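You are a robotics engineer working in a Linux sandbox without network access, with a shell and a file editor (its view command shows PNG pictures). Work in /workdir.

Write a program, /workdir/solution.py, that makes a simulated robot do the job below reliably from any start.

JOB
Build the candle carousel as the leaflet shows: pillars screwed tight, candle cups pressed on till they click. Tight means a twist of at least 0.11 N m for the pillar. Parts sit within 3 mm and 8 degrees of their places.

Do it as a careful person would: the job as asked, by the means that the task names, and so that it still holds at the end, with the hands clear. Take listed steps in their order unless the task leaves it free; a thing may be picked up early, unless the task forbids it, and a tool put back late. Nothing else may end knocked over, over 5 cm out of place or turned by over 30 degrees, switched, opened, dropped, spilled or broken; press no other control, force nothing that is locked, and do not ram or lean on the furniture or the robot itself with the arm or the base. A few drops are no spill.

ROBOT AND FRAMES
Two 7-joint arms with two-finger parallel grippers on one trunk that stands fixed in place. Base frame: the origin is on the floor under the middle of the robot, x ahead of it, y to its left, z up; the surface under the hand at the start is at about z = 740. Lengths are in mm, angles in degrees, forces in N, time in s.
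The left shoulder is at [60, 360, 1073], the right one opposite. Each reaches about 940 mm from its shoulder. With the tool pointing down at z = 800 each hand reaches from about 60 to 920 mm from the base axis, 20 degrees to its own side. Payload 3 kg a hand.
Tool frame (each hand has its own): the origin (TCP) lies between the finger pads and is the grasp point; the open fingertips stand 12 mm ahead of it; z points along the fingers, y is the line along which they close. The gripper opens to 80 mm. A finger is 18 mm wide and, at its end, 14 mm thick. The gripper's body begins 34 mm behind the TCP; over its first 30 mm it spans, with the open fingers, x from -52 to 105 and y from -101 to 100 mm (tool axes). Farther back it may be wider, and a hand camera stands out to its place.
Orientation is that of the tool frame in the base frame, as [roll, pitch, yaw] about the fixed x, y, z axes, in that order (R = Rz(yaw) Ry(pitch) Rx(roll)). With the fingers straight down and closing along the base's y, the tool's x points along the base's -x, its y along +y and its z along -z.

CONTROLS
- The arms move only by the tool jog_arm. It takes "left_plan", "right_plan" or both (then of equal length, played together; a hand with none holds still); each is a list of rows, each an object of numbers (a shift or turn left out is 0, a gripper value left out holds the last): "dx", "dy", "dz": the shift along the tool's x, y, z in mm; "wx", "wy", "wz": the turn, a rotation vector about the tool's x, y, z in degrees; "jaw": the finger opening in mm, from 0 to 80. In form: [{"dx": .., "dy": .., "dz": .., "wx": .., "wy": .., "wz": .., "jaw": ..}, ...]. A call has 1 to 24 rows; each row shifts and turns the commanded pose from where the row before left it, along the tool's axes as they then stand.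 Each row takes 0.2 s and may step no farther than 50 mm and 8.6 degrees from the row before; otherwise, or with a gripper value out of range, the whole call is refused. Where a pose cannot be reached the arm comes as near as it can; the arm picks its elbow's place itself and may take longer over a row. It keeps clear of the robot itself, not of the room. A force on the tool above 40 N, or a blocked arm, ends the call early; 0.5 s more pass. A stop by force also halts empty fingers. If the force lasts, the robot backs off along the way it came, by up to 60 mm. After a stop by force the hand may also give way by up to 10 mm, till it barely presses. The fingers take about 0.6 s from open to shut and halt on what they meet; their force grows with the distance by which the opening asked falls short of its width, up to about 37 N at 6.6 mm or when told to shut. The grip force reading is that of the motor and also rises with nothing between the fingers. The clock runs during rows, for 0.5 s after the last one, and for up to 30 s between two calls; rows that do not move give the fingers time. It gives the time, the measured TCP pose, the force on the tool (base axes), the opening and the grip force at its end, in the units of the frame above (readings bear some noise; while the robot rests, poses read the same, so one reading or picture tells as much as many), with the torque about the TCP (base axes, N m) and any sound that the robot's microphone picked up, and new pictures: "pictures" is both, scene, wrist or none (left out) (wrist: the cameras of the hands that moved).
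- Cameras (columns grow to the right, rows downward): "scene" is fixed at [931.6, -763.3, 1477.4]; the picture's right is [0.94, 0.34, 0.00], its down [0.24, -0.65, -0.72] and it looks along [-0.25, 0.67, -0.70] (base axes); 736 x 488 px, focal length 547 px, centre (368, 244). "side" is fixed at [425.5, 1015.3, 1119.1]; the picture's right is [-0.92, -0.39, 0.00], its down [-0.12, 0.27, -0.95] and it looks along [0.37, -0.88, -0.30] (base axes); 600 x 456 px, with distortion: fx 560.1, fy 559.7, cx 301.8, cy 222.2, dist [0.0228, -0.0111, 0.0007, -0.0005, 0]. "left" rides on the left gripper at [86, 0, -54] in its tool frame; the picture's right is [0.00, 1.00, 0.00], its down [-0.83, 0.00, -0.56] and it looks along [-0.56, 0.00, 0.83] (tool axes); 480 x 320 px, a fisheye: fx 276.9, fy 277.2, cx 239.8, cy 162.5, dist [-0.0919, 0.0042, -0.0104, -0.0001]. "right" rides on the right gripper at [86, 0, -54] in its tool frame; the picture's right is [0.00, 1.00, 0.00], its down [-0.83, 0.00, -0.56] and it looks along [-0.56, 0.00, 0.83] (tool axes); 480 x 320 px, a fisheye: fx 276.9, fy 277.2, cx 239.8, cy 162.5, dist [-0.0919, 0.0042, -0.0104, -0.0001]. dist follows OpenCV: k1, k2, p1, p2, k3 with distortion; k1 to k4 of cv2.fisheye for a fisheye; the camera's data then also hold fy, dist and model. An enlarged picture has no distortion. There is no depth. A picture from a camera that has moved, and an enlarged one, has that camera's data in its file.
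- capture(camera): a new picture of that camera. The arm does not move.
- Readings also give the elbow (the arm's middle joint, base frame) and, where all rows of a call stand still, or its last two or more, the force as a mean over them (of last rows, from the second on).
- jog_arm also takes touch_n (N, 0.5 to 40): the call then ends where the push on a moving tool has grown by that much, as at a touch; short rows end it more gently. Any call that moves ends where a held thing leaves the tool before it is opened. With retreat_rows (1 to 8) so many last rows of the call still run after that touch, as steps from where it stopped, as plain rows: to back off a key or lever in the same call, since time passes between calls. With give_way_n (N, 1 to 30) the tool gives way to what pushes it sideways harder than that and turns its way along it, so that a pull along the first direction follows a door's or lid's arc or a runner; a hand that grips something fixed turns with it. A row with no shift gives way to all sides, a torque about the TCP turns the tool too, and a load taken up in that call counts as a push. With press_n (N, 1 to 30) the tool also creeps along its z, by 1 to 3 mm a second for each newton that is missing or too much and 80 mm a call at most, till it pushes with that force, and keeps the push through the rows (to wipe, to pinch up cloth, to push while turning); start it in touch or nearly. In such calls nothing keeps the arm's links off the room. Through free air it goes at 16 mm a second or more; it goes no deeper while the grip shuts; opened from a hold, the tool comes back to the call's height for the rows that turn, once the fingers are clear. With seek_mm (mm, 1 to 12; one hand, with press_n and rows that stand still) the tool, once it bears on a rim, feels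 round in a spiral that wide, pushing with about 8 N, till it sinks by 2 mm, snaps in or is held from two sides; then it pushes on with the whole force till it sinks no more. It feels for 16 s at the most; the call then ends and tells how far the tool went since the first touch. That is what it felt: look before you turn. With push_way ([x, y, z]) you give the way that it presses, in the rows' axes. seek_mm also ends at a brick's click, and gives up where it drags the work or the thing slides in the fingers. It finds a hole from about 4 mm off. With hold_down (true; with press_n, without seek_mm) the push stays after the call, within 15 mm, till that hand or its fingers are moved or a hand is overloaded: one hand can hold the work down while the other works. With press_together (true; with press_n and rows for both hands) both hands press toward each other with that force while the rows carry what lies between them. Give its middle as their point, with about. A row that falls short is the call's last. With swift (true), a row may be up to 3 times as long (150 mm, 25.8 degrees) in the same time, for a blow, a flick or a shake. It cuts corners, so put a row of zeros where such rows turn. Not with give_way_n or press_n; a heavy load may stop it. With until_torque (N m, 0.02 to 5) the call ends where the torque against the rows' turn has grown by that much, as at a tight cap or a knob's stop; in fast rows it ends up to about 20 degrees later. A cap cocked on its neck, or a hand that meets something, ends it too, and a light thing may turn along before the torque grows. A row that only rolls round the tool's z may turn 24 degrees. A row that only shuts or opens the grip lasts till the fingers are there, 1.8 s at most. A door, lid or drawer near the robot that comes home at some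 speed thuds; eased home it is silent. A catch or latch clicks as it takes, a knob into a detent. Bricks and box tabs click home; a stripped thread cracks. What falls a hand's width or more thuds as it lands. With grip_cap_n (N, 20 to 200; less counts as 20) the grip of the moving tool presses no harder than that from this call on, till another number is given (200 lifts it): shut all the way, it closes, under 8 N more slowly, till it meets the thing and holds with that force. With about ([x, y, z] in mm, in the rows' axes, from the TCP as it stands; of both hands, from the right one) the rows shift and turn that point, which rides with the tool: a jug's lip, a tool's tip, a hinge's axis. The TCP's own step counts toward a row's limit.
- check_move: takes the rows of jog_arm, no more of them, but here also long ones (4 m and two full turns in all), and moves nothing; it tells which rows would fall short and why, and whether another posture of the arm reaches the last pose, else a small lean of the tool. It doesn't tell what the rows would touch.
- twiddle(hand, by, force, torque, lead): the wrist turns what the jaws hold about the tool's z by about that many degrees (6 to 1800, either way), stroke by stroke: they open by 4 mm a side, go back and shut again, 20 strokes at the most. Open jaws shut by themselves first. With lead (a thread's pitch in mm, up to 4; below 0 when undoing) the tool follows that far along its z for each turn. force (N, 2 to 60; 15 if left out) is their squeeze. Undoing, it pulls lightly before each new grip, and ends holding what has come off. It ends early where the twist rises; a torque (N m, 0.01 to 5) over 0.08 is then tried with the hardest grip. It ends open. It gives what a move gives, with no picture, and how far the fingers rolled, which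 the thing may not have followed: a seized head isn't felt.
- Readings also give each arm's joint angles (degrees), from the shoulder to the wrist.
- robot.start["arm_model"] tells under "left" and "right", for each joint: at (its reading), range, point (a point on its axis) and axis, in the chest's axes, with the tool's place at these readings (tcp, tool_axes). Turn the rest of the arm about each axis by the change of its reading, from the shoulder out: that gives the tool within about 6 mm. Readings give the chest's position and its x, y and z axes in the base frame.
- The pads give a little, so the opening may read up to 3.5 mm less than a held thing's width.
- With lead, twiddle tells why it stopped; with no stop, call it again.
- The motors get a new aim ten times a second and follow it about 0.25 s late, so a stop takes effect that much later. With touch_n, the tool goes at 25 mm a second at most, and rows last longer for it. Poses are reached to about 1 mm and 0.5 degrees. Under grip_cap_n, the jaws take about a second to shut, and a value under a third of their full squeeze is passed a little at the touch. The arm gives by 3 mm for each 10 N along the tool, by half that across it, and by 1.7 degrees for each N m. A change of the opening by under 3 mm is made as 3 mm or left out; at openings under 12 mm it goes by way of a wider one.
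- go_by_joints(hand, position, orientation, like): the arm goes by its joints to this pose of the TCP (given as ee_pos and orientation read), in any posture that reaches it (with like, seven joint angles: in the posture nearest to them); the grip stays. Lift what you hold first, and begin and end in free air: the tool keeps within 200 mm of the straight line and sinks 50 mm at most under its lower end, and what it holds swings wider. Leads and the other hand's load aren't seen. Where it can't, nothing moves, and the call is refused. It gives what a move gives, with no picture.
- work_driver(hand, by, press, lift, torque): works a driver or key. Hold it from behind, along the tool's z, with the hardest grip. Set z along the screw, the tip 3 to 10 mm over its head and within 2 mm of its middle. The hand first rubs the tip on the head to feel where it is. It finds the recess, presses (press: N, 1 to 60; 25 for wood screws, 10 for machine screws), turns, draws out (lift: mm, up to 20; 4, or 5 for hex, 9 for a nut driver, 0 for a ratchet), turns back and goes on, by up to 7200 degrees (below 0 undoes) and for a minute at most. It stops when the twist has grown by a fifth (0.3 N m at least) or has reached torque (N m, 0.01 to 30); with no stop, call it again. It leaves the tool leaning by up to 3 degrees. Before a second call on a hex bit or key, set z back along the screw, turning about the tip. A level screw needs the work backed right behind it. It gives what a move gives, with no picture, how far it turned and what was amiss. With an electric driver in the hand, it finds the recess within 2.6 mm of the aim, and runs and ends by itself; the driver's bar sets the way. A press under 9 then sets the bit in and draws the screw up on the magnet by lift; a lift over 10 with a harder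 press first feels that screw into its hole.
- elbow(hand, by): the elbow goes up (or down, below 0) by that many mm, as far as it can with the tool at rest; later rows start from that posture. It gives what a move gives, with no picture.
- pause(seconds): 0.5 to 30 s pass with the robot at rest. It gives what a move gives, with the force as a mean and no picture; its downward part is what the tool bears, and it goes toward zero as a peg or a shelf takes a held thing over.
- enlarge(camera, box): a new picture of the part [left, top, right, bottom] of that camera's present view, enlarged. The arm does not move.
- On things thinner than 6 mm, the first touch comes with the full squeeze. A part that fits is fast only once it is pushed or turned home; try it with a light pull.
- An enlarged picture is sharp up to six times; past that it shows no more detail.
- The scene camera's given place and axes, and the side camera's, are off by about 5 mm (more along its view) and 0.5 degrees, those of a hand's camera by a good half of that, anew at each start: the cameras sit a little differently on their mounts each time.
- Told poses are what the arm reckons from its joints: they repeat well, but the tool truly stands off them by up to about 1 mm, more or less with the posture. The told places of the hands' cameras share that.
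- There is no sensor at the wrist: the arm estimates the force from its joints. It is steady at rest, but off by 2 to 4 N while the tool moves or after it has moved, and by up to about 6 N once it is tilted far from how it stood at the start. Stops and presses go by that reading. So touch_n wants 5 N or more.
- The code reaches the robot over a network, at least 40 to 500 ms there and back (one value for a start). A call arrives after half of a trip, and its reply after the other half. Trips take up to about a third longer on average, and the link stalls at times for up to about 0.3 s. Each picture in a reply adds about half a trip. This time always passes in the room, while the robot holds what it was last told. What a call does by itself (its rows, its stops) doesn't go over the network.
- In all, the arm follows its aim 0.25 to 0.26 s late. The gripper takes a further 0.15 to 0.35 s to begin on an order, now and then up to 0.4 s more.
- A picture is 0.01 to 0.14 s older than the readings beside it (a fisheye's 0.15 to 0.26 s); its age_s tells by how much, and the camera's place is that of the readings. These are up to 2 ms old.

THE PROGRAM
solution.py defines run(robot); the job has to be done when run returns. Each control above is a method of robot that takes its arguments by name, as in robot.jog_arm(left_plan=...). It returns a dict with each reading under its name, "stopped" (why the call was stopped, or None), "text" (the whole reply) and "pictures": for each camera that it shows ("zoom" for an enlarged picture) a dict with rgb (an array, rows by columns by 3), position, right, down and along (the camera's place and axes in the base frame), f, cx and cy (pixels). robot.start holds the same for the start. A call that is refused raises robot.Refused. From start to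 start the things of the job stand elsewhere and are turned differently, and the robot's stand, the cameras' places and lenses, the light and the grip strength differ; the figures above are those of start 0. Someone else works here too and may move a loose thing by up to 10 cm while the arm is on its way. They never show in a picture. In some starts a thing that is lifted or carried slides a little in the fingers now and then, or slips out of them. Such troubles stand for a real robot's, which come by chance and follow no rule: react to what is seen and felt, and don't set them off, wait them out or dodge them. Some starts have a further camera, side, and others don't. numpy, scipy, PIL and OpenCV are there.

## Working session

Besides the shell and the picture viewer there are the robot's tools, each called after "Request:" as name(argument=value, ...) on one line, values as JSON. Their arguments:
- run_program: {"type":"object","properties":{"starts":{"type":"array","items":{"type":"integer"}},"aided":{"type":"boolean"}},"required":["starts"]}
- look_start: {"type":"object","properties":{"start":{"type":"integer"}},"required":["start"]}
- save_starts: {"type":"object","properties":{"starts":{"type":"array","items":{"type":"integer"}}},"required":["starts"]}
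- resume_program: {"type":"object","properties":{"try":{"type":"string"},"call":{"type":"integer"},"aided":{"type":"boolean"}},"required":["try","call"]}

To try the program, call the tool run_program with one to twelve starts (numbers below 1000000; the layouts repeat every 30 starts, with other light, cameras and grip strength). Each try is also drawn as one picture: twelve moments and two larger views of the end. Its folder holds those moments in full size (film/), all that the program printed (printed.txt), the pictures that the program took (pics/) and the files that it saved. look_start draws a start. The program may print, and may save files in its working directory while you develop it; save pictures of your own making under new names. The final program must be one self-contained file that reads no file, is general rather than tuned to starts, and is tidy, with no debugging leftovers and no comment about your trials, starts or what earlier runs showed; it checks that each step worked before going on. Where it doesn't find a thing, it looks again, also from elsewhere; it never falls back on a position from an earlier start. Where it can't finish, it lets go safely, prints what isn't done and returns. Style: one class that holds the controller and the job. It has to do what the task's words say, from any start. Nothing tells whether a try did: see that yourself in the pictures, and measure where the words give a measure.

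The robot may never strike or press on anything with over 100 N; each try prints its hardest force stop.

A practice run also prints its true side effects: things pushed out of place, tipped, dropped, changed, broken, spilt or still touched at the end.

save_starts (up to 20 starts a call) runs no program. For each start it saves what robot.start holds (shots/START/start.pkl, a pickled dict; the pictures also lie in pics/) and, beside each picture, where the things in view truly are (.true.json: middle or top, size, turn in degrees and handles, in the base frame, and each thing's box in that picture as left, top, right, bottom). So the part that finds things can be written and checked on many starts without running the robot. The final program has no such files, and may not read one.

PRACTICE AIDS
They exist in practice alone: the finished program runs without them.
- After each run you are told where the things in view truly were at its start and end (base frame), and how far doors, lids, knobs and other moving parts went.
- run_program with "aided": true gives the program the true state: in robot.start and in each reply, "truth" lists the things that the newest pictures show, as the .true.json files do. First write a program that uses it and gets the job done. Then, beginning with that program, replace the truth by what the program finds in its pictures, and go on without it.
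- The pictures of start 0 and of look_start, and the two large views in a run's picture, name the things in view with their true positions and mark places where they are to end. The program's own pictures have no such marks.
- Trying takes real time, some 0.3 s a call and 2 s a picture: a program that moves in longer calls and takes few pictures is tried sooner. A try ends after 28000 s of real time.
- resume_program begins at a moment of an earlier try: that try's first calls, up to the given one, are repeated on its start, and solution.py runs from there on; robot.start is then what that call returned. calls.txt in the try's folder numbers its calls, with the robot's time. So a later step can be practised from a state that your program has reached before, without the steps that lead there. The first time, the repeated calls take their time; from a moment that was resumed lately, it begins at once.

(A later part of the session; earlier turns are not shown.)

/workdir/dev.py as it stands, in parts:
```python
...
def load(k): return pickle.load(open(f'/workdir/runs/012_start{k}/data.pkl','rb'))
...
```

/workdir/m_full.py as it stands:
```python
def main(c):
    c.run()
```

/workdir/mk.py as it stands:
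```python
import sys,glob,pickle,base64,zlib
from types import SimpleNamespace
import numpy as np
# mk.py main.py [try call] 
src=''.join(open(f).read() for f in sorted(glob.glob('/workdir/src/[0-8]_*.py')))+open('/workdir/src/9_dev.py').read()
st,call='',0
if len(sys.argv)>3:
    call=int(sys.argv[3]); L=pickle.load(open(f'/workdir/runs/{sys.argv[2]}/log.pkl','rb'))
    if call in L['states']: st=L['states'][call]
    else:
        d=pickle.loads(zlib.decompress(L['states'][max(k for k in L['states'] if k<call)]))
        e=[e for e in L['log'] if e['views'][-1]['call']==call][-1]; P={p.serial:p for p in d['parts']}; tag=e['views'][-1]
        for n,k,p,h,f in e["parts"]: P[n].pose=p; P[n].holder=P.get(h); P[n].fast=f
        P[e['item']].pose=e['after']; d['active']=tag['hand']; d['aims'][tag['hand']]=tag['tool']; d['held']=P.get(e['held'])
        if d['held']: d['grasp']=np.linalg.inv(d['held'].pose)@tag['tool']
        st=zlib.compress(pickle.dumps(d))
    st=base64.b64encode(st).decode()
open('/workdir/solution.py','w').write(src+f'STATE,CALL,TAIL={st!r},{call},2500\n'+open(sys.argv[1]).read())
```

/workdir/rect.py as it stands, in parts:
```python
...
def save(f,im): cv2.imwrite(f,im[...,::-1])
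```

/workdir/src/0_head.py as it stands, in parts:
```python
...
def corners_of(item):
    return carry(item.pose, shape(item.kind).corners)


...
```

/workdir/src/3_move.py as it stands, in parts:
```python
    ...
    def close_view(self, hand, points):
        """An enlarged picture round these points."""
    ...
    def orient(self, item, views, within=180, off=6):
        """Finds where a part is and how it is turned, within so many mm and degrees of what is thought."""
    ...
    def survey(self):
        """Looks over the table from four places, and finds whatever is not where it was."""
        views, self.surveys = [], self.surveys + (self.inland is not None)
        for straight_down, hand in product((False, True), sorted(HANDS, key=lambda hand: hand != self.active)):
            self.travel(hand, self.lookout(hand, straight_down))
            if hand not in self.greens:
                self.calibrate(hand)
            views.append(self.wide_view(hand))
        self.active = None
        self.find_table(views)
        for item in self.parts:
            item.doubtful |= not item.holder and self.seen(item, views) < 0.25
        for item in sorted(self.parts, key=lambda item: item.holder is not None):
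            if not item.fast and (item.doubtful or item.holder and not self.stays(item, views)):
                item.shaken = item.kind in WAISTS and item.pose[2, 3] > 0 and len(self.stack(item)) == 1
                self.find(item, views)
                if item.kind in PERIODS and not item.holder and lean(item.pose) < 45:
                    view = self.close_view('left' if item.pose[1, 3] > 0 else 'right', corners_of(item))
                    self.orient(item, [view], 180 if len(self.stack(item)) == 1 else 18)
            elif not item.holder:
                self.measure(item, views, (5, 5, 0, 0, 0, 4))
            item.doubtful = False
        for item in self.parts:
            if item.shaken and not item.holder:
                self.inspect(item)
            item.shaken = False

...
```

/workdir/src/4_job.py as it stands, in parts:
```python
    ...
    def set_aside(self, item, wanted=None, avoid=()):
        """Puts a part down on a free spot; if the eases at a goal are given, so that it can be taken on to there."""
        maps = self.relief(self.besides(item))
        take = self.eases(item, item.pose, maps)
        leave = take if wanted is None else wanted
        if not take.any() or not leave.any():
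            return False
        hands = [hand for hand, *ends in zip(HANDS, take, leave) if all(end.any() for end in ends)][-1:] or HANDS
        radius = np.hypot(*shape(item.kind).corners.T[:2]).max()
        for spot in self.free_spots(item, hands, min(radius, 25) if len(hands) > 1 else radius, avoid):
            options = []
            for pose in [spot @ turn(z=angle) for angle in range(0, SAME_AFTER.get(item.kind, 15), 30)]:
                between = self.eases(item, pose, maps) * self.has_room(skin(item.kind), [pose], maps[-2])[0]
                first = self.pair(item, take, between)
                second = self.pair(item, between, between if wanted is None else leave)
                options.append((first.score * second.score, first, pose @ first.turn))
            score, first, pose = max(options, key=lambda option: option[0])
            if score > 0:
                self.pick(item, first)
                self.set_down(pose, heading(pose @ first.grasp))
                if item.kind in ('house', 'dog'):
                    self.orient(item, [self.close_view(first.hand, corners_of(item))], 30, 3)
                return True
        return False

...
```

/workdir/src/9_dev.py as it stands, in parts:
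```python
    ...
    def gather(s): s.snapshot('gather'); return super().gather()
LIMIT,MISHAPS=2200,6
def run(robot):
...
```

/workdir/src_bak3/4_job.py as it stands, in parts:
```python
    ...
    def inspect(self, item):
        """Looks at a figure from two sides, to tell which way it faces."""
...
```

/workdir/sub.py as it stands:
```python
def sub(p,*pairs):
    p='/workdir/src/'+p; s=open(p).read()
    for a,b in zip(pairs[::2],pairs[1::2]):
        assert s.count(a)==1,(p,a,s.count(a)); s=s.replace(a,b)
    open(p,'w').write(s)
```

```bash
cd /workdir && python3 - <<'E'
from sub import sub
sub('4_job.py',"""                    self.orient(item, [self.close_view(first.hand, corners_of(item))], 30, 3)
                return True""","""                    self.inspect(item)
                return True""")
E
cat > cams.py <<'E'
import json,sys,glob,os,numpy as np
lo,hi=int(sys.argv[2]),int(sys.argv[3]); out=[]
for f in sorted(glob.glob(f'runs/{sys.argv[1]}/pics/*.json')):
    n=os.path.basename(f)[:-5]
    if not lo<=int(n[:3])<=hi or n.startswith('000'): continue
    j=json.load(open(f)); a=np.array(j['along']); d=np.array(j['down']); x=-0.5617*a-0.8274*d; z=0.8274*a-0.5617*d
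    t=np.array(j['position'])-86.2*x+54.3*z
    out.append('%s(%.0f %.0f %.0f a%.0f t%.0f)'%(n[:5],*t,np.degrees(np.arctan2(x[1],x[0])),np.degrees(np.arcsin(x[2]))))
print(' '.join(out))
E
python3 cams.py 037_start260 28 720
```

```text
035_l(729 -11 833 a151 t-0) 039_l(730 -10 778 a151 t0) 048_l(660 -31 893 a70 t-0) 056_r(787 -337 919 a-118 t0) 061_z(788 -336 894 a-118 t0) 065_r(730 -17 923 a-107 t0) 066_z(730 -17 923 a-107 t0) 068_z(731 -10 909 a-107 t1) 100_r(727 -17 966 a-114 t-0) 103_r(789 -387 920 a-132 t-0) 108_z(791 -386 895 a-132 t-0) 110_r(589 -52 923 a-107 t0) 111_z(589 -52 923 a-107 t0) 114_z(592 -44 910 a-107 t0) 144_r(588 -51 966 a-108 t0) 148_l(677 241 943 a117 t-0) 153_l(676 242 918 a118 t-0) 156_l(657 -41 1037 a100 t-0) 157_l(657 -41 1037 a100 t-0) 160_z(657 -40 952 a101 t-0) 168_l(658 -40 961 a99 t-0) 176_r(657 -39 966 a-170 t0) 179_r(655 -40 911 a-173 t0) 186_r(656 -40 965 a-39 t-0) 189_r(903 -110 819 a-1 t42) 195_z(902 -111 796 a-0 t43) 199_z(693 -465 792 a120 t43) 208_r(690 -457 819 a-120 t-30) 212_z(690 -455 794 a-120 t-30) 216_r(660 -73 877 a-84 t-30) 217_z(660 -74 877 a-84 t-30) 219_z(660 -73 821 a-83 t-30) 224_z(661 -71 793 a-83 t-30) 228_r(661 -71 842 a-83 t-30) 231_r(662 -288 864 a-119 t-10) 232_z(662 -288 864 a-119 t-10) 234_r(722 -288 864 a-60 t-10) 235_z(722 -288 864 a-60 t-10) 243_l(653 -40 968 a112 t-0) 246_l(654 -38 912 a115 t-0) 251_l(652 -38 967 a81 t0) 258_r(691 -237 819 a-32 t30) 263_z(690 -235 794 a-32 t30) 266_z(689 226 790 a30 t30) 272_z(690 226 807 a30 t30) 278_l(690 225 820 a30 t-36) 282_z(690 226 796 a30 t-36) 286_l(635 -13 875 a96 t-36) 287_z(635 -13 875 a96 t-36) 289_z(636 -13 823 a95 t-36) 294_z(637 -13 794 a95 t-36) 298_l(637 -14 843 a95 t-36) 304_r(619 -414 864 a-120 t-10) 305_z(619 -414 864 a-120 t-10) 307_r(679 -415 864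 a-60 t-10) 308_z(679 -415 864 a-60 t-10) 315_l(655 -39 966 a140 t0) 318_l(654 -38 911 a140 t0) 324_l(656 -38 966 a50 t0) 330_r(650 -362 819 a-130 t0) 334_z(651 -361 794 a-130 t0) 337_z(614 -405 790 a-0 t-0) 342_z(616 -404 808 a-0 t-0) 345_r(614 -404 819 a-91 t-30) 350_z(614 -402 794 a-92 t-30) 353_r(659 -72 877 a-85 t-30) 354_z(659 -72 877 a-85 t-30) 356_z(658 -73 822 a-85 t-30) 361_z(656 -69 794 a-85 t-30) 364_r(656 -69 842 a-85 t-30) 368_r(708 -169 818 a135 t0) 373_z(709 -170 765 a135 t0) 375_z(609 -292 789 a-135 t0) 381_r(619 -239 1100 a-180 t-0) 384_l(621 240 1099 a180 t0) 388_r(719 -240 1050 a-0 t34) 392_l(721 240 1049 a-0 t34) 396_r(591 -350 866 a-105 t-10) 397_z(591 -351 866 a-105 t-10) 399_r(649 -335 865 a-45 t-10) 400_z(649 -335 865 a-45 t-10) 407_l(608 -293 821 a105 t-30) 411_z(609 -292 796 a105 t-30) 413_l(707 33 831 a69 t-30) 414_z(707 33 831 a69 t-30) 416_z(708 33 818 a69 t-30) 427_l(705 33 837 a69 t-30) 434_r(703 -345 821 a-105 t-10) 440_r(620 -421 1100 a-180 t0) 442_l(620 420 1099 a-180 t0) 446_r(719 -420 1050 a0 t34) 449_l(720 421 1050 a0 t34) 453_r(627 -431 865 a-120 t-10) 454_z(627 -431 865 a-120 t-10) 456_r(687 -431 865 a-60 t-10) 457_z(687 -431 865 a-60 t-10) 462_r(877 -323 821 a-180 t-10) 466_z(876 -323 796 a-180 t-10) 470_r(581 15 829 a134 t-10) 471_z(581 15 829 a134 t-10) 473_z(581 15 816 a134 t-10) 483_r(583 15 836 a134 t-10) 488_r(657 -379 821 a-90 t-10) 492_z(657 -380 796 a-90 t-10) 494_r(729 -89 830 a-36 t-10) 495_z(729 -89 830 a-36 t-10) 497_z(730 -89 817 a-36 t-10) 507_r(731 -87 837 a-35 t-10) 511_r(815 -467 822 a-150 t-10) 516_z(816 -466 796 a-150 t-10) 518_r(606 -111 829 a-110 t-11) 519_z(606 -111 829 a-110 t-11) 522_z(606 -111 816 a-110 t-11) 532_r(608 -109 836 a-110 t-11) 536_r(779 -163 861 a138 t-20) 540_z(780 -162 835 a138 t-20) 542_r(708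 36 881 a130 t-20) 543_z(708 36 881 a130 t-20) 545_z(708 36 868 a130 t-20) 553_r(707 35 880 a130 t-20) 558_r(781 -205 858 a-118 t0) 562_z(781 -203 833 a-118 t-0) 564_r(731 -89 880 a-50 t-0) 565_z(731 -89 879 a-50 t-0) 567_z(732 -88 867 a-50 t-0) 575_r(730 -87 877 a-50 t-0) 578_r(782 -247 858 a-118 t-0) 582_z(783 -245 833 a-118 t-0) 584_r(607 -111 880 a-110 t-0) 585_z(607 -111 880 a-110 t-0) 587_z(606 -111 867 a-110 t-0) 596_r(608 -110 876 a-110 t-0) 599_r(785 -289 857 a-132 t0) 603_z(785 -288 832 a-132 t0) 606_r(584 14 878 a131 t-0) 607_z(584 14 878 a131 t-0) 609_z(583 14 865 a131 t-0) 617_r(584 14 876 a131 t-0) 626_l(658 -38 967 a96 t0) 629_l(658 -34 912 a94 t0) 634_l(658 -34 967 a101 t0) 638_l(602 507 810 a95 t0) 642_l(604 507 784 a95 t0) 645_l(622 -43 983 a-170 t-0) 646_l(622 -43 983 a-170 t-0) 648_l(614 1 970 a-170 t-0) 649_z(614 1 970 a-170 t-0) 659_l(623 -44 948 a-170 t0) 663_l(751 443 838 a134 t0) 667_l(750 444 812 a134 t0) 669_l(758 390 842 a131 t2) 673_l(619 329 1100 a180 t0) 675_r(619 -331 1101 a-180 t0) 678_l(719 329 1050 a0 t34) 681_r(719 -331 1050 a-0 t34) 682_z(719 329 1050 a0 t34) 688_l(751 432 838 a135 t-0) 692_l(750 433 812 a135 t-0) 695_l(657 -36 1014 a100 t-0) 696_l(657 -36 1014 a100 t-0) 698_l(701 -28 1000 a100 t-0) 699_z(701 -28 1000 a100 t-0) 707_l(659 -37 1010 a99 t-0) 709_l(619 239 1100 a-180 t0) 712_r(619 -241 1099 a-180 t-0) 715_l(719 239 1050 a0 t34) 718_r(719 -240 1050 a0 t34)
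```

```bash
cd /workdir && python3 - <<'E'
from PIL import Image,ImageDraw
P='/workdir/runs/037_start260/pics/'
M=Image.new('RGB',(1440,800))
for f,box in (('368_right',(0,0,720,480)),('373_zoom',(720,0,360,360)),('375_zoom',(1080,0,360,360)),('434_right',(0,480,480,320)),('427_left',(480,480,480,320)),('446_right',(960,480,480,320))):
    i=Image.open(P+f+'.png').convert('RGB').resize(box[2:]); ImageDraw.Draw(i).text((3,3),f,fill=(255,255,0)); M.paste(i,box[:2])
M.save('/tmp/m.png')
E
grep -n -A14 -m1 '^33[0-9] ' runs/037_start260/calls.txt | tr '\n' ';'; ls runs/037_start260/film
```

```text
330:330 812.1 s jog_arm;331-331 812.2 s enlarge;332-332 815.1 s jog_arm;333-333 817.5 s jog_arm;334-334 818.7 s jog_arm;335-335 820.7 s jog_arm;336-336 824.5 s jog_arm;337-337 824.6 s capture;338-338 830.9 s jog_arm;339-339 831.9 s jog_arm;340-340 832.0 s capture;341-341 838.5 s jog_arm;342-342 840.6 s jog_arm;343-343 841.8 s jog_arm;344-344 841.9 s capture;00_0s.png
01_53s.png
02_109s.png
03_162s.png
04_249s.png
05_370s.png
06_516s.png
07_723s.png
08_996s.png
09_1162s.png
10_1360s.png
11_1592s.png
```

View /tmp/m.png

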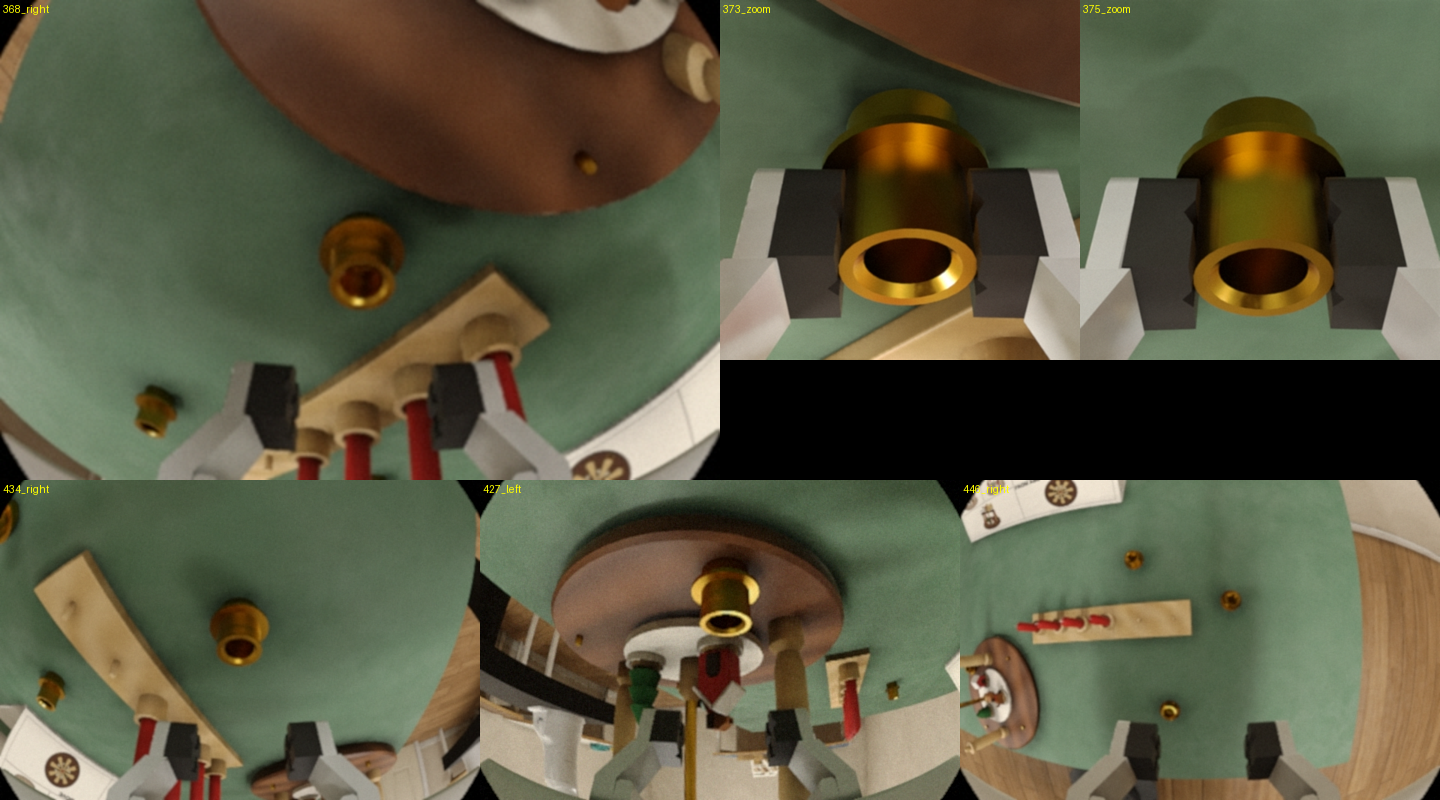

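```bash
cd /workdir && python3 cams.py 037_start245 28 720 | grep -o '\([^ ]* \)\{0,30\}[0-9]*_[lr](6[12][0-9] -\?\(23\|24\|42\|41\)[0-9] 1[01][0-9][0-9] [^)]*)' | head -3; sed -n '318,330p' runs/037_start260/calls.txt | tr '\n' ';'; python3 - <<'E'
import re
L=[l.split() for l in open('/workdir/runs/037_start260/calls.txt')]
P=[l for l in L if l[-1] in('capture','enlarge')]
import glob,os
F=[os.path.basename(f) for f in sorted(glob.glob('/workdir/runs/037_start260/pics/*.png')) if not os.path.basename(f).startswith('000')]
print(len(P),len(F)); k=F.index('368_right.png'); n=int(P[k][0]); print(L[n-2:n+10])
E
```

```text
036_l(774 -15 833 a149 t-10) 040_l(773 -18 779 a149 t-10) 045_l(661 -32 789 a70 t-10) 052_l(619 239 1102 a-180 t-0) 056_r(620 -239 1099 a-180 t0)
605_l(820 281 812 a134 t-0) 607_l(667 -46 1014 a108 t-0) 608_l(667 -46 1014 a108 t-0) 610_l(709 -32 1001 a108 t-0) 611_z(709 -32 1001 a108 t-0) 619_l(666 -46 1011 a108 t-0) 622_l(620 420 1100 a-180 t-0)
 624_r(621 -419 1100 a-180 t-0)
318 782.8 s enlarge;319 783.9 s jog_arm;320 785.9 s jog_arm;321 785.9 s capture;322 791.0 s jog_arm;323 796.8 s jog_arm;324 798.6 s jog_arm;325 798.7 s capture;326 803.4 s jog_arm;327 804.6 s jog_arm;328 805.5 s jog_arm;329 805.6 s enlarge;330 812.1 s jog_arm;180 180
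[['324', '798.6', 's', 'jog_arm'], ['325', '798.7', 's', 'capture'], ['326', '803.4', 's', 'jog_arm'], ['327', '804.6', 's', 'jog_arm'], ['328', '805.5', 's', 'jog_arm'], ['329', '805.6', 's', 'enlarge'], ['330', '812.1', 's', 'jog_arm'], ['331', '812.2', 's', 'enlarge'], ['332', '815.1', 's', 'jog_arm'], ['333', '817.5', 's', 'jog_arm'], ['334', '818.7', 's', 'jog_arm'], ['335', '820.7', 's', 'jog_arm']]
```

```bash
cd /workdir && sed -i 's/^LIMIT,MISHAPS=2200,6/LIMIT,MISHAPS=3200,9/' src/9_dev.py && python3 mk.py m_full.py && python3 -c "import solution"
```

```text
(no output)
```

Request:
run_program(starts=[264,265,266,267,268,269,277,282,289,290,293,295], aided=true)

```text
start 264: the program ran to its end; ended at 1807 s after 687 calls; force stops 0; side effects: none; picture: runs/038_start264/film.png
truly, at the start (base frame, mm): carousel base middle [744.0, -50.0, 761.0], turned -90.0 degrees; carousel platter middle [730.0, 134.0, 825.0], turned -1.0 degrees; dog figure middle [665.0, -237.0, 763.0], turned 62.0 degrees; doghouse figure middle [850.0, -240.0, 762.0], turned 11.0 degrees; fir tree figure middle [627.0, -343.0, 766.0], turned 50.0 degrees; crossbeam middle [681.0, 324.0, 746.0], turned 79.0 degrees; fan wheel middle [951.0, 291.0, 765.0], turned -105.0 degrees; red candle middle [782.0, -222.0, 786.0], turned -90.0 degrees; red candle middle [782.0, -264.0, 786.0], turned -90.0 degrees; red candle middle [782.0, -306.0, 786.0], turned -90.0 degrees; red candle middle [782.0, -348.0, 786.0], turned -90.0 degrees; pillar middle [782.0, -396.0, 819.0], turned 0.0 degrees; pillar middle [782.0, -446.0, 819.0], turned 0.0 degrees; candle cup middle [852.0, -300.0, 754.0], turned 105.0 degrees; candle cup middle [579.0, -156.0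, 754.0], turned 0.0 degrees; candle cup middle [716.0, -337.0, 754.0], turned 29.0 degrees
truly, at the end (base frame, mm): carousel base middle [680.0, -71.0, 761.0], turned 171.0 degrees; carousel platter middle [680.0, -71.0, 849.0], turned 175.0 degrees; dog figure middle [680.0, -38.0, 793.0], turned 175.0 degrees; doghouse figure middle [649.0, -86.0, 792.0], turned -4.0 degrees; fir tree figure middle [708.0, -90.0, 796.0], turned 119.0 degrees; crossbeam middle [680.0, -71.0, 891.0], turned 171.0 degrees; fan wheel middle [680.0, -71.0, 943.0], turned -49.0 degrees; red candle middle [609.0, -122.0, 810.0], turned -99.0 degrees; red candle middle [732.0, -142.0, 810.0], turned -24.0 degrees; red candle middle [628.0, 0.0, 810.0], turned 159.0 degrees; red candle middle [751.0, -19.0, 810.0], turned -70.0 degrees; pillar middle [749.0, -81.0, 832.0], turned -2.0 degrees; pillar middle [611.0, -60.0, 832.0], turned 21.0 degrees; candle cup middle [628.0, 0.0, 774.0], turned 47.0 degrees; candle cup middle [751.0, -19.0, 774.0], turned -157.0 degrees; candle cup middle [732.0, -141.0, 774.0], turned -128.0 degrees

start 265: the program ran to its end; ended at 1924 s after 664 calls; force stops 0; side effects: none; picture: runs/038_start265/film.png
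truly, at the start (base frame, mm): carousel base middle [825.0, 20.0, 761.0], turned -2.0 degrees; carousel platter middle [622.0, 126.0, 825.0], turned -108.0 degrees; dog figure middle [645.0, -435.0, 763.0], turned 31.0 degrees; doghouse figure middle [635.0, -382.0, 762.0], turned 109.0 degrees; fir tree figure middle [873.0, -287.0, 766.0], turned -28.0 degrees; crossbeam middle [624.0, 402.0, 746.0], turned -77.0 degrees; fan wheel middle [816.0, 341.0, 765.0], turned 69.0 degrees; red candle middle [759.0, -185.0, 786.0], turned -83.0 degrees; red candle middle [764.0, -226.0, 786.0], turned -83.0 degrees; red candle middle [769.0, -268.0, 786.0], turned -83.0 degrees; red candle middle [774.0, -310.0, 786.0], turned -83.0 degrees; pillar middle [780.0, -358.0, 819.0], turned 7.0 degrees; pillar middle [786.0, -407.0, 819.0], turned 7.0 degrees; candle cup middle [633.0, -79.0, 754.0], turned 63.0 degrees; candle cup middle [757.0, -511.0, 754.0], turned -148.0 degrees; candle cup middle [605.0, 28.0, 754.0], turned -92.0 degrees
truly, at the end (base frame, mm): carousel base middle [652.0, -75.0, 761.0], turned 11.0 degrees; carousel platter middle [652.0, -74.0, 849.0], turned -106.0 degrees; dog figure middle [663.0, -107.0, 793.0], turned 10.0 degrees; doghouse figure middle [676.0, -51.0, 792.0], turned 15.0 degrees; fir tree figure middle [620.0, -65.0, 796.0], turned -73.0 degrees; crossbeam middle [651.0, -74.0, 891.0], turned -169.0 degrees; fan wheel middle [652.0, -75.0, 943.0], turned 41.0 degrees; red candle middle [700.0, -2.0, 810.0], turned -66.0 degrees; red candle middle [603.0, -148.0, 810.0], turned -79.0 degrees; red candle middle [725.0, -124.0, 810.0], turned -19.0 degrees; red candle middle [579.0, -25.0, 810.0], turned 177.0 degrees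; pillar middle [720.0, -61.0, 832.0], turned 17.0 degrees; pillar middle [583.0, -88.0, 832.0], turned 41.0 degrees; candle cup middle [603.0, -148.0, 774.0], turned -4.0 degrees; candle cup middle [725.0, -123.0, 774.0], turned -47.0 degrees; candle cup middle [579.0, -26.0, 774.0], turned 118.0 degrees

start 266: the program ran to its end; ended at 1427 s after 554 calls; force stops 0; side effects: none; picture: runs/038_start266/film.png
truly, at the start (base frame, mm): carousel base middle [719.0, 139.0, 761.0], turned -88.0 degrees; carousel platter middle [604.0, 353.0, 825.0], turned 48.0 degrees; dog figure middle [569.0, -247.0, 763.0], turned 144.0 degrees; doghouse figure middle [727.0, -231.0, 762.0], turned -172.0 degrees; fir tree figure middle [697.0, -117.0, 766.0], turned 40.0 degrees; crossbeam middle [616.0, 567.0, 746.0], turned -123.0 degrees; fan wheel middle [829.0, 454.0, 765.0], turned -107.0 degrees; red candle middle [881.0, -90.0, 786.0], turned -110.0 degrees; red candle middle [866.0, -129.0, 786.0], turned -110.0 degrees; red candle middle [851.0, -169.0, 786.0], turned -110.0 degrees; red candle middle [837.0, -208.0, 786.0], turned -110.0 degrees; pillar middle [820.0, -253.0, 819.0], turned -20.0 degrees; pillar middle [802.0, -300.0, 819.0], turned -20.0 degrees; candle cup middle [759.0, -388.0, 754.0], turned -121.0 degrees; candle cup middle [708.0, -329.0, 754.0], turned -54.0 degrees; candle cup middle [559.0, -82.0, 754.0], turned -148.0 degrees
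truly, at the end (base frame, mm): carousel base middle [662.0, 28.0, 761.0], turned -175.0 degrees; carousel platter middle [662.0, 27.0, 849.0], turned -174.0 degrees; dog figure middle [656.0, 60.0, 793.0], turned -171.0 degrees; doghouse figure middle [635.0, 7.0, 792.0], turned -175.0 degrees; fir tree figure middle [693.0, 13.0, 796.0], turned 122.0 degrees; crossbeam middle [663.0, 27.0, 891.0], turned -175.0 degrees; fan wheel middle [662.0, 27.0, 943.0], turned -142.0 degrees; red candle middle [719.0, 94.0, 810.0], turned -99.0 degrees; red candle middle [729.0, -29.0, 810.0], turned -54.0 degrees; red candle middle [605.0, -39.0, 810.0], turned -70.0 degrees; red candle middle [595.0, 85.0, 810.0], turned 142.0 degrees; pillar middle [732.0, 33.0, 832.0], turned -5.0 degrees; pillar middle [592.0, 22.0, 832.0], turned 6.0 degrees; candle cup middle [606.0, -39.0, 774.0], turned -96.0 degrees; candle cup middle [729.0, -29.0, 774.0], turned -3.0 degrees; candle cup middle [719.0, 95.0, 774.0], turned 67.0 degrees

start 267: the program ran to its end; ended at 1645 s after 594 calls; force stops 1, the hardest at 40 N; side effects: none; picture: runs/038_start267/film.png
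truly, at the start (base frame, mm): carousel base middle [744.0, 0.0, 761.0], turned -90.0 degrees; carousel platter middle [685.0, 182.0, 825.0], turned 99.0 degrees; dog figure middle [573.0, 98.0, 763.0], turned 77.0 degrees; doghouse figure middle [812.0, -353.0, 762.0], turned -88.0 degrees; fir tree figure middle [830.0, -202.0, 766.0], turned 8.0 degrees; crossbeam middle [660.0, 414.0, 746.0], turned 115.0 degrees; fan wheel middle [853.0, 363.0, 765.0], turned 178.0 degrees; red candle middle [734.0, -186.0, 786.0], turned -87.0 degrees; red candle middle [737.0, -228.0, 786.0], turned -87.0 degrees; red candle middle [739.0, -270.0, 786.0], turned -87.0 degrees; red candle middle [741.0, -312.0, 786.0], turned -87.0 degrees; pillar middle [744.0, -360.0, 819.0], turned 3.0 degrees; pillar middle [747.0, -410.0, 819.0], turned 3.0 degrees; candle cup middle [583.0, 40.0, 754.0], turned 152.0 degrees; candle cup middle [618.0, -468.0, 754.0], turned -40.0 degrees; candle cup middle [646.0, -165.0, 754.0], turned -161.0 degrees
truly, at the end (base frame, mm): carousel base middle [659.0, -20.0, 761.0], turned -171.0 degrees; carousel platter middle [659.0, -21.0, 849.0], turned -51.0 degrees; dog figure middle [651.0, 12.0, 793.0], turned -170.0 degrees; doghouse figure middle [633.0, -42.0, 792.0], turned -173.0 degrees; fir tree figure middle [690.0, -33.0, 796.0], turned -12.0 degrees; crossbeam middle [659.0, -21.0, 891.0], turned -171.0 degrees; fan wheel middle [658.0, -20.0, 943.0], turned 145.0 degrees; red candle middle [607.0, -92.0, 810.0], turned -81.0 degrees; red candle middle [730.0, -72.0, 810.0], turned -20.0 degrees; red candle middle [710.0, 51.0, 810.0], turned -81.0 degrees; red candle middle [588.0, 32.0, 810.0], turned 175.0 degrees; pillar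 middle [728.0, -10.0, 832.0], turned 15.0 degrees; pillar middle [589.0, -31.0, 832.0], turned 24.0 degrees; candle cup middle [710.0, 50.0, 774.0], turned 34.0 degrees; candle cup middle [607.0, -91.0, 774.0], turned -59.0 degrees; candle cup middle [729.0, -72.0, 774.0], turned -151.0 degrees

start 268: the program ran to its end; ended at 1747 s after 626 calls; force stops 0; side effects: none; picture: runs/038_start268/film.png
truly, at the start (base frame, mm): carousel base middle [783.0, -10.0, 761.0], turned -101.0 degrees; carousel platter middle [654.0, 190.0, 825.0], turned -95.0 degrees; dog figure middle [850.0, -423.0, 763.0], turned 46.0 degrees; doghouse figure middle [591.0, -202.0, 762.0], turned 12.0 degrees; fir tree figure middle [628.0, -446.0, 766.0], turned 177.0 degrees; crossbeam middle [642.0, 390.0, 746.0], turned -120.0 degrees; fan wheel middle [907.0, 385.0, 765.0], turned -134.0 degrees; red candle middle [765.0, -179.0, 786.0], turned -86.0 degrees; red candle middle [768.0, -221.0, 786.0], turned -86.0 degrees; red candle middle [771.0, -263.0, 786.0], turned -86.0 degrees; red candle middle [774.0, -305.0, 786.0], turned -86.0 degrees; pillar middle [777.0, -353.0, 819.0], turned 4.0 degrees; pillar middle [781.0, -403.0, 819.0], turned 4.0 degrees; candle cup middle [609.0, -65.0, 754.0], turned 70.0 degrees; candle cup middle [859.0, -353.0, 754.0], turned -103.0 degrees; candle cup middle [684.0, -199.0, 754.0], turned 51.0 degrees
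truly, at the end (base frame, mm): carousel base middle [663.0, -29.0, 761.0], turned 166.0 degrees; carousel platter middle [664.0, -29.0, 849.0], turned -134.0 degrees; dog figure middle [658.0, -62.0, 793.0], turned -13.0 degrees; doghouse figure middle [696.0, -19.0, 792.0], turned 168.0 degrees; fir tree figure middle [639.0, -5.0, 796.0], turned 74.0 degrees; crossbeam middle [663.0, -29.0, 891.0], turned -13.0 degrees; fan wheel middle [664.0, -29.0, 943.0], turned 166.0 degrees; red candle middle [618.0, 46.0, 810.0], turned -164.0 degrees; red candle middle [739.0, 16.0, 810.0], turned -88.0 degrees; red candle middle [588.0, -75.0, 810.0], turned -104.0 degrees; red candle middle [710.0, -104.0, 810.0], turned -29.0 degrees; pillar middle [732.0, -46.0, 832.0], turned -3.0 degrees; pillar middle [595.0, -13.0, 832.0], turned 21.0 degrees; candle cup middle [709.0, -104.0, 774.0], turned 54.0 degrees; candle cup middle [589.0, -75.0, 774.0], turned -71.0 degrees; candle cup middle [738.0, 17.0, 774.0], turned -35.0 degrees

start 269: the program ran to its end; ended at 1365 s after 562 calls; force stops 0; side effects: none; picture: runs/038_start269/film.png
truly, at the start (base frame, mm): carousel base middle [782.0, -63.0, 761.0], turned -87.0 degrees; carousel platter middle [605.0, 152.0, 825.0], turned 144.0 degrees; dog figure middle [870.0, -237.0, 763.0], turned -86.0 degrees; doghouse figure middle [690.0, -416.0, 762.0], turned -169.0 degrees; fir tree figure middle [599.0, -285.0, 766.0], turned -40.0 degrees; crossbeam middle [617.0, 328.0, 746.0], turned 85.0 degrees; fan wheel middle [792.0, 257.0, 765.0], turned -94.0 degrees; red candle middle [789.0, -228.0, 786.0], turned -90.0 degrees; red candle middle [789.0, -270.0, 786.0], turned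 -90.0 degrees; red candle middle [789.0, -312.0, 786.0], turned -90.0 degrees; red candle middle [789.0, -354.0, 786.0], turned -90.0 degrees; pillar middle [789.0, -402.0, 819.0], turned 0.0 degrees; pillar middle [789.0, -452.0, 819.0], turned 0.0 degrees; candle cup middle [714.0, -266.0, 754.0], turned -145.0 degrees; candle cup middle [623.0, -390.0, 754.0], turned -147.0 degrees; candle cup middle [645.0, -229.0, 754.0], turned -138.0 degrees
truly, at the end (base frame, mm): carousel base middle [656.0, -33.0, 761.0], turned 177.0 degrees; carousel platter middle [656.0, -33.0, 849.0], turned 117.0 degrees; dog figure middle [656.0, -67.0, 793.0], turned -5.0 degrees; doghouse figure middle [687.0, -17.0, 792.0], turned -3.0 degrees; fir tree figure middle [628.0, -14.0, 796.0], turned -149.0 degrees; crossbeam middle [656.0, -33.0, 891.0], turned 177.0 degrees; fan wheel middle [656.0, -33.0, 943.0], turned -123.0 degrees; red candle middle [715.0, -98.0, 810.0], turned -31.0 degrees; red candle middle [590.0, -92.0, 810.0], turned -92.0 degrees; red candle middle [597.0, 33.0, 810.0], turned 150.0 degrees; red candle middle [721.0, 26.0, 810.0], turned -64.0 degrees; pillar middle [726.0, -36.0, 832.0], turned 9.0 degrees; pillar middle [586.0, -29.0, 832.0], turned 28.0 degrees; candle cup middle [597.0, 32.0, 774.0], turned -166.0 degrees; candle cup middle [714.0, -98.0, 774.0], turned -136.0 degrees; candle cup middle [721.0, 26.0, 774.0], turned 98.0 degrees

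start 277: the program ran to its end; ended at 1942 s after 735 calls; force stops 0; side effects: none; picture: runs/038_start277/film.png
truly, at the start (base frame, mm): carousel base middle [783.0, 49.0, 761.0], turned 2.0 degrees; carousel platter middle [591.0, 177.0, 825.0], turned -6.0 degrees; dog figure middle [892.0, -99.0, 763.0], turned -102.0 degrees; doghouse figure middle [629.0, -97.0, 762.0], turned 152.0 degrees; fir tree figure middle [610.0, -368.0, 766.0], turned -10.0 degrees; crossbeam middle [714.0, 353.0, 746.0], turned 66.0 degrees; fan wheel middle [919.0, 315.0, 765.0], turned 135.0 degrees; red candle middle [788.0, -122.0, 786.0], turned -88.0 degrees; red candle middle [790.0, -164.0, 786.0], turned -88.0 degrees; red candle middle [791.0, -206.0, 786.0], turned -88.0 degrees; red candle middle [793.0, -248.0, 786.0], turned -88.0 degrees; pillar middle [795.0, -296.0, 819.0], turned 2.0 degrees; pillar middle [797.0, -346.0, 819.0], turned 2.0 degrees; candle cup middle [656.0, -202.0, 754.0], turned 51.0 degrees; candle cup middle [609.0, 8.0, 754.0], turned 31.0 degrees; candle cup middle [629.0, -421.0, 754.0], turned 123.0 degrees
truly, at the end (base frame, mm): carousel base middle [661.0, -30.0, 761.0], turned 12.0 degrees; carousel platter middle [661.0, -30.0, 849.0], turned 11.0 degrees; dog figure middle [670.0, -63.0, 793.0], turned 10.0 degrees; doghouse figure middle [686.0, -7.0, 792.0], turned -170.0 degrees; fir tree figure middle [629.0, -19.0, 796.0], turned -104.0 degrees; crossbeam middle [660.0, -31.0, 891.0], turned -168.0 degrees; fan wheel middle [661.0, -30.0, 943.0], turned 72.0 degrees; red candle middle [587.0, 19.0, 810.0], turned 162.0 degrees; red candle middle [612.0, -103.0, 810.0], turned -77.0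 degrees; red candle middle [733.0, -78.0, 810.0], turned -18.0 degrees; red candle middle [709.0, 44.0, 810.0], turned 162.0 degrees; pillar middle [729.0, -16.0, 832.0], turned 12.0 degrees; pillar middle [592.0, -44.0, 832.0], turned 34.0 degrees; candle cup middle [587.0, 19.0, 774.0], turned -100.0 degrees; candle cup middle [709.0, 43.0, 774.0], turned 115.0 degrees; candle cup middle [612.0, -103.0, 774.0], turned 89.0 degrees

start 282: the program ran to its end; ended at 1358 s after 566 calls; force stops 0; side effects: none; picture: runs/038_start282/film.png
truly, at the start (base frame, mm): carousel base middle [775.0, -87.0, 761.0], turned 91.0 degrees; carousel platter middle [607.0, 99.0, 825.0], turned -85.0 degrees; dog figure middle [620.0, -216.0, 763.0], turned -108.0 degrees; doghouse figure middle [679.0, -365.0, 762.0], turned -89.0 degrees; fir tree figure middle [612.0, -459.0, 766.0], turned -154.0 degrees; crossbeam middle [647.0, 306.0, 746.0], turned -64.0 degrees; fan wheel middle [852.0, 295.0, 765.0], turned 53.0 degrees; red candle middle [754.0, -246.0, 786.0], turned -94.0 degrees; red candle middle [751.0, -287.0, 786.0], turned -94.0 degrees; red candle middle [748.0, -329.0, 786.0], turned -94.0 degrees; red candle middle [745.0, -371.0, 786.0], turned -94.0 degrees; pillar middle [741.0, -419.0, 819.0], turned -4.0 degrees; pillar middle [737.0, -469.0, 819.0], turned -4.0 degrees; candle cup middle [779.0, -598.0, 754.0], turned -31.0 degrees; candle cup middle [853.0, -525.0, 754.0], turned -109.0 degrees; candle cup middle [829.0, -329.0, 754.0], turned 111.0 degrees
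truly, at the end (base frame, mm): carousel base middle [684.0, -91.0, 761.0], turned 1.0 degrees; carousel platter middle [684.0, -91.0, 849.0], turned 62.0 degrees; dog figure middle [680.0, -57.0, 793.0], turned -177.0 degrees; doghouse figure middle [655.0, -109.0, 792.0], turned -178.0 degrees; fir tree figure middle [714.0, -107.0, 796.0], turned -64.0 degrees; crossbeam middle [685.0, -91.0, 891.0], turned -179.0 degrees; fan wheel middle [684.0, -92.0, 943.0], turned 15.0 degrees; red candle middle [745.0, -29.0, 810.0], turned -78.0 degrees; red candle middle [621.0, -30.0, 810.0], turned 152.0 degrees; red candle middle [623.0, -155.0, 810.0], turned -89.0 degrees; red candle middle [748.0, -152.0, 810.0], turned -14.0 degrees; pillar middle [754.0, -90.0, 832.0], turned 3.0 degrees; pillar middle [614.0, -92.0, 832.0], turned 16.0 degrees; candle cup middle [623.0, -154.0, 774.0], turned 14.0 degrees; candle cup middle [621.0, -30.0, 774.0], turned -138.0 degrees; candle cup middle [745.0, -28.0, 774.0], turned 30.0 degrees

start 289: the program ran to its end; ended at 1525 s after 600 calls; force stops 0; side effects: none; picture: runs/038_start289/film.png
truly, at the start (base frame, mm): carousel base middle [744.0, 100.0, 761.0], turned -90.0 degrees; carousel platter middle [630.0, 292.0, 825.0], turned -83.0 degrees; dog figure middle [887.0, 112.0, 763.0], turned 5.0 degrees; doghouse figure middle [897.0, -313.0, 762.0], turned -105.0 degrees; fir tree figure middle [954.0, -377.0, 766.0], turned -37.0 degrees; crossbeam middle [765.0, 555.0, 746.0], turned 167.0 degrees; fan wheel middle [815.0, 338.0, 765.0], turned 178.0 degrees; red candle middle [740.0, -125.0, 786.0], turned -93.0 degrees; red candle middle [738.0, -167.0, 786.0], turned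 -93.0 degrees; red candle middle [736.0, -209.0, 786.0], turned -93.0 degrees; red candle middle [734.0, -251.0, 786.0], turned -93.0 degrees; pillar middle [732.0, -299.0, 819.0], turned -3.0 degrees; pillar middle [729.0, -349.0, 819.0], turned -3.0 degrees; candle cup middle [594.0, 170.0, 754.0], turned -169.0 degrees; candle cup middle [816.0, -192.0, 754.0], turned -8.0 degrees; candle cup middle [666.0, -152.0, 754.0], turned 120.0 degrees
truly, at the end (base frame, mm): carousel base middle [650.0, -15.0, 761.0], turned 177.0 degrees; carousel platter middle [650.0, -16.0, 849.0], turned 57.0 degrees; dog figure middle [649.0, 18.0, 793.0], turned 177.0 degrees; doghouse figure middle [619.0, -31.0, 792.0], turned -1.0 degrees; fir tree figure middle [678.0, -34.0, 796.0], turned 66.0 degrees; crossbeam middle [651.0, -16.0, 891.0], turned 177.0 degrees; fan wheel middle [650.0, -16.0, 943.0], turned 147.0 degrees; red candle middle [709.0, -81.0, 810.0], turned -33.0 degrees; red candle middle [585.0, -74.0, 810.0], turned -93.0 degrees; red candle middle [715.0, 43.0, 810.0], turned -80.0 degrees; red candle middle [592.0, 50.0, 810.0], turned -44.0 degrees; pillar middle [720.0, -19.0, 832.0], turned -3.0 degrees; pillar middle [580.0, -11.0, 832.0], turned 27.0 degrees; candle cup middle [715.0, 44.0, 774.0], turned -175.0 degrees; candle cup middle [708.0, -80.0, 774.0], turned -56.0 degrees; candle cup middle [585.0, -74.0, 774.0], turned -135.0 degrees

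start 290: the program ran to its end; ended at 1548 s after 591 calls; force stops 0; side effects: none; picture: runs/038_start290/film.png
truly, at the start (base frame, mm): carousel base middle [730.0, -10.0, 761.0], turned -90.0 degrees; carousel platter middle [677.0, 244.0, 825.0], turned -107.0 degrees; dog figure middle [650.0, -362.0, 763.0], turned -130.0 degrees; doghouse figure middle [692.0, -234.0, 762.0], turned -31.0 degrees; fir tree figure middle [912.0, -110.0, 766.0], turned -45.0 degrees; crossbeam middle [607.0, 471.0, 746.0], turned -85.0 degrees; fan wheel middle [752.0, 443.0, 765.0], turned 164.0 degrees; red candle middle [780.0, -161.0, 786.0], turned -87.0 degrees; red candle middle [782.0, -203.0, 786.0], turned -87.0 degrees; red candle middle [784.0, -245.0, 786.0], turned -87.0 degrees; red candle middle [786.0, -287.0, 786.0], turned -87.0 degrees; pillar middle [789.0, -335.0, 819.0], turned 3.0 degrees; pillar middle [791.0, -385.0, 819.0], turned 3.0 degrees; candle cup middle [709.0, -169.0, 754.0], turned -117.0 degrees; candle cup middle [817.0, -465.0, 754.0], turned -61.0 degrees; candle cup middle [704.0, -344.0, 754.0], turned 23.0 degrees
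truly, at the end (base frame, mm): carousel base middle [662.0, -34.0, 761.0], turned -169.0 degrees; carousel platter middle [662.0, -34.0, 849.0], turned -109.0 degrees; dog figure middle [671.0, -66.0, 793.0], turned 12.0 degrees; doghouse figure middle [687.0, -11.0, 792.0], turned -170.0 degrees; fir tree figure middle [630.0, -23.0, 796.0], turned 9.0 degrees; crossbeam middle [662.0, -34.0, 891.0], turned 11.0 degrees; fan wheel middle [662.0, -34.0, 943.0], turned 115.0 degrees; red candle middle [735.0, -83.0, 810.0], turned -18.0 degrees; red candle middle [711.0, 39.0, 810.0], turned -79.0 degrees; red candle middle [589.0, 16.0, 810.0], turned 161.0 degrees; red candle middle [613.0, -107.0, 810.0], turned -64.0 degrees; pillar middle [731.0, -21.0, 832.0], turned 18.0 degrees; pillar middle [593.0, -47.0, 832.0], turned 27.0 degrees; candle cup middle [711.0, 39.0, 774.0], turned -137.0 degrees; candle cup middle [613.0, -107.0, 774.0], turned -19.0 degrees; candle cup middle [589.0, 15.0, 774.0], turned -100.0 degrees

start 293: the program ran to its end; ended at 1728 s after 641 calls; force stops 0; side effects: none; picture: runs/038_start293/film.png
truly, at the start (base frame, mm): carousel base middle [753.0, 46.0, 761.0], turned -13.0 degrees; carousel platter middle [636.0, 274.0, 825.0], turned 6.0 degrees; dog figure middle [878.0, -132.0, 763.0], turned -66.0 degrees; doghouse figure middle [644.0, -123.0, 762.0], turned 4.0 degrees; fir tree figure middle [625.0, -308.0, 766.0], turned -166.0 degrees; crossbeam middle [668.0, 497.0, 746.0], turned 62.0 degrees; fan wheel middle [819.0, 283.0, 765.0], turned 0.0 degrees; red candle middle [748.0, -129.0, 786.0], turned -88.0 degrees; red candle middle [750.0, -171.0, 786.0], turned -88.0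 degrees; red candle middle [751.0, -213.0, 786.0], turned -88.0 degrees; red candle middle [753.0, -255.0, 786.0], turned -88.0 degrees; pillar middle [755.0, -303.0, 819.0], turned 2.0 degrees; pillar middle [756.0, -353.0, 819.0], turned 2.0 degrees; candle cup middle [600.0, -263.0, 754.0], turned -91.0 degrees; candle cup middle [829.0, -315.0, 754.0], turned 0.0 degrees; candle cup middle [684.0, -371.0, 754.0], turned 111.0 degrees
truly, at the end (base frame, mm): carousel base middle [679.0, 21.0, 761.0], turned -1.0 degrees; carousel platter middle [679.0, 21.0, 849.0], turned -1.0 degrees; dog figure middle [681.0, -12.0, 793.0], turned 0.0 degrees; doghouse figure middle [709.0, 38.0, 792.0], turned -4.0 degrees; fir tree figure middle [650.0, 39.0, 796.0], turned 73.0 degrees; crossbeam middle [679.0, 22.0, 891.0], turned 179.0 degrees; fan wheel middle [679.0, 21.0, 943.0], turned -31.0 degrees; red candle middle [740.0, -42.0, 810.0], turned -30.0 degrees; red candle middle [742.0, 83.0, 810.0], turned -19.0 degrees; red candle middle [616.0, -40.0, 810.0], turned -91.0 degrees; red candle middle [618.0, 84.0, 810.0], turned 166.0 degrees; pillar middle [749.0, 20.0, 832.0], turned -16.0 degrees; pillar middle [609.0, 22.0, 832.0], turned 30.0 degrees; candle cup middle [742.0, 82.0, 774.0], turned -171.0 degrees; candle cup middle [740.0, -42.0, 774.0], turned 44.0 degrees; candle cup middle [616.0, -40.0, 774.0], turned 79.0 degrees

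start 295: the program ran to its end; ended at 1672 s after 624 calls; force stops 0; side effects: none; picture: runs/038_start295/film.png
truly, at the start (base frame, mm): carousel base middle [825.0, 20.0, 761.0], turned -2.0 degrees; carousel platter middle [622.0, 126.0, 825.0], turned -108.0 degrees; dog figure middle [645.0, -435.0, 763.0], turned 31.0 degrees; doghouse figure middle [635.0, -382.0, 762.0], turned 109.0 degrees; fir tree figure middle [873.0, -287.0, 766.0], turned -28.0 degrees; crossbeam middle [624.0, 402.0, 746.0], turned -77.0 degrees; fan wheel middle [816.0, 341.0, 765.0], turned 69.0 degrees; red candle middle [759.0, -185.0, 786.0], turned -83.0 degrees; red candle middle [764.0, -226.0, 786.0], turned -83.0 degrees; red candle middle [769.0, -268.0, 786.0], turned -83.0 degrees; red candle middle [774.0, -310.0, 786.0], turned -83.0 degrees; pillar middle [780.0, -358.0, 819.0], turned 7.0 degrees; pillar middle [786.0, -407.0, 819.0], turned 7.0 degrees; candle cup middle [633.0, -79.0, 754.0], turned 63.0 degrees; candle cup middle [757.0, -511.0, 754.0], turned -148.0 degrees; candle cup middle [605.0, 28.0, 754.0], turned -92.0 degrees
truly, at the end (base frame, mm): carousel base middle [651.0, -66.0, 761.0], turned 10.0 degrees; carousel platter middle [651.0, -65.0, 849.0], turned -114.0 degrees; dog figure middle [657.0, -99.0, 793.0], turned 5.0 degrees; doghouse figure middle [678.0, -45.0, 792.0], turned 6.0 degrees; fir tree figure middle [620.0, -52.0, 796.0], turned -82.0 degrees; crossbeam middle [650.0, -66.0, 891.0], turned -170.0 degrees; fan wheel middle [651.0, -66.0, 943.0], turned 36.0 degrees; red candle middle [579.0, -15.0, 810.0], turned 161.0 degrees; red candle middle [701.0, 6.0, 810.0], turned -80.0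 degrees; red candle middle [723.0, -117.0, 810.0], turned -20.0 degrees; red candle middle [601.0, -138.0, 810.0], turned -65.0 degrees; pillar middle [720.0, -54.0, 832.0], turned 15.0 degrees; pillar middle [582.0, -78.0, 832.0], turned 42.0 degrees; candle cup middle [600.0, -137.0, 774.0], turned 13.0 degrees; candle cup middle [722.0, -116.0, 774.0], turned -36.0 degrees; candle cup middle [579.0, -15.0, 774.0], turned -171.0 degrees
```

```bash
cd /workdir; for r in runs/038_*; do echo "$r: $(grep -h '!!!!!' $r/printed.txt | cut -c1-130 | tr '\n' ';') $(grep -h '^The carousel\|^Not done' $r/printed.txt)"; done; grep -h "passed its limit" runs/038_*/printed.txt | cut -c1-200
```

```text
runs/038_start264: #337 t889 !!!!! the right hand was stopped on its way: stopped in row 6 (right hand): the held thing left the tool; the commanded ; The carousel is built.
runs/038_start265: #275 t776 !!!!! the way the house sits in the fingers leaves the hand no room;#318 t975 !!!!! the way the house sits in the fingers leaves the hand no room; The carousel is built.
runs/038_start266: #479 t1220 !!!!! the left hand was stopped on its way: stopped in row 6 (left hand): the held thing left the tool; the commanded p; The carousel is built.
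runs/038_start267:  The carousel is built.
runs/038_start268: #385 t1090 !!!!! the cup is no longer where it was; The carousel is built.
runs/038_start269:  The carousel is built.
runs/038_start277: #32 t95 !!!!! the right hand was stopped on its way: stopped in row 7 (right hand): the held thing left the tool; the commanded po;#249 t776 !!!!! the platter is no longer where it was;#354 t1061 !!!!! no way was found to bring the house to its place; The carousel is built.
runs/038_start282: #115 t310 !!!!! the platter is no longer where it was; The carousel is built.
runs/038_start289: #330 t901 !!!!! the fingers missed the cup; The carousel is built.
runs/038_start290:  The carousel is built.
runs/038_start293: #451 t1227 !!!!! the way the candle sits in the fingers leaves the hand no room;#591 t1573 !!!!! the fan is no longer where it was; The carousel is built.
runs/038_start295: #267 t712 !!!!! the dog is no longer where it was;#392 t1116 !!!!! the cup is no longer where it was; The carousel is built.
   #28 right {} [581.4, 40.5, 764.6] F [-0.8, 0.9, 3.0] Mz -0.04 w 20.6 row 1 (right hand): the force on the tool passed its limit at 40 N (the readings are from after the []
```

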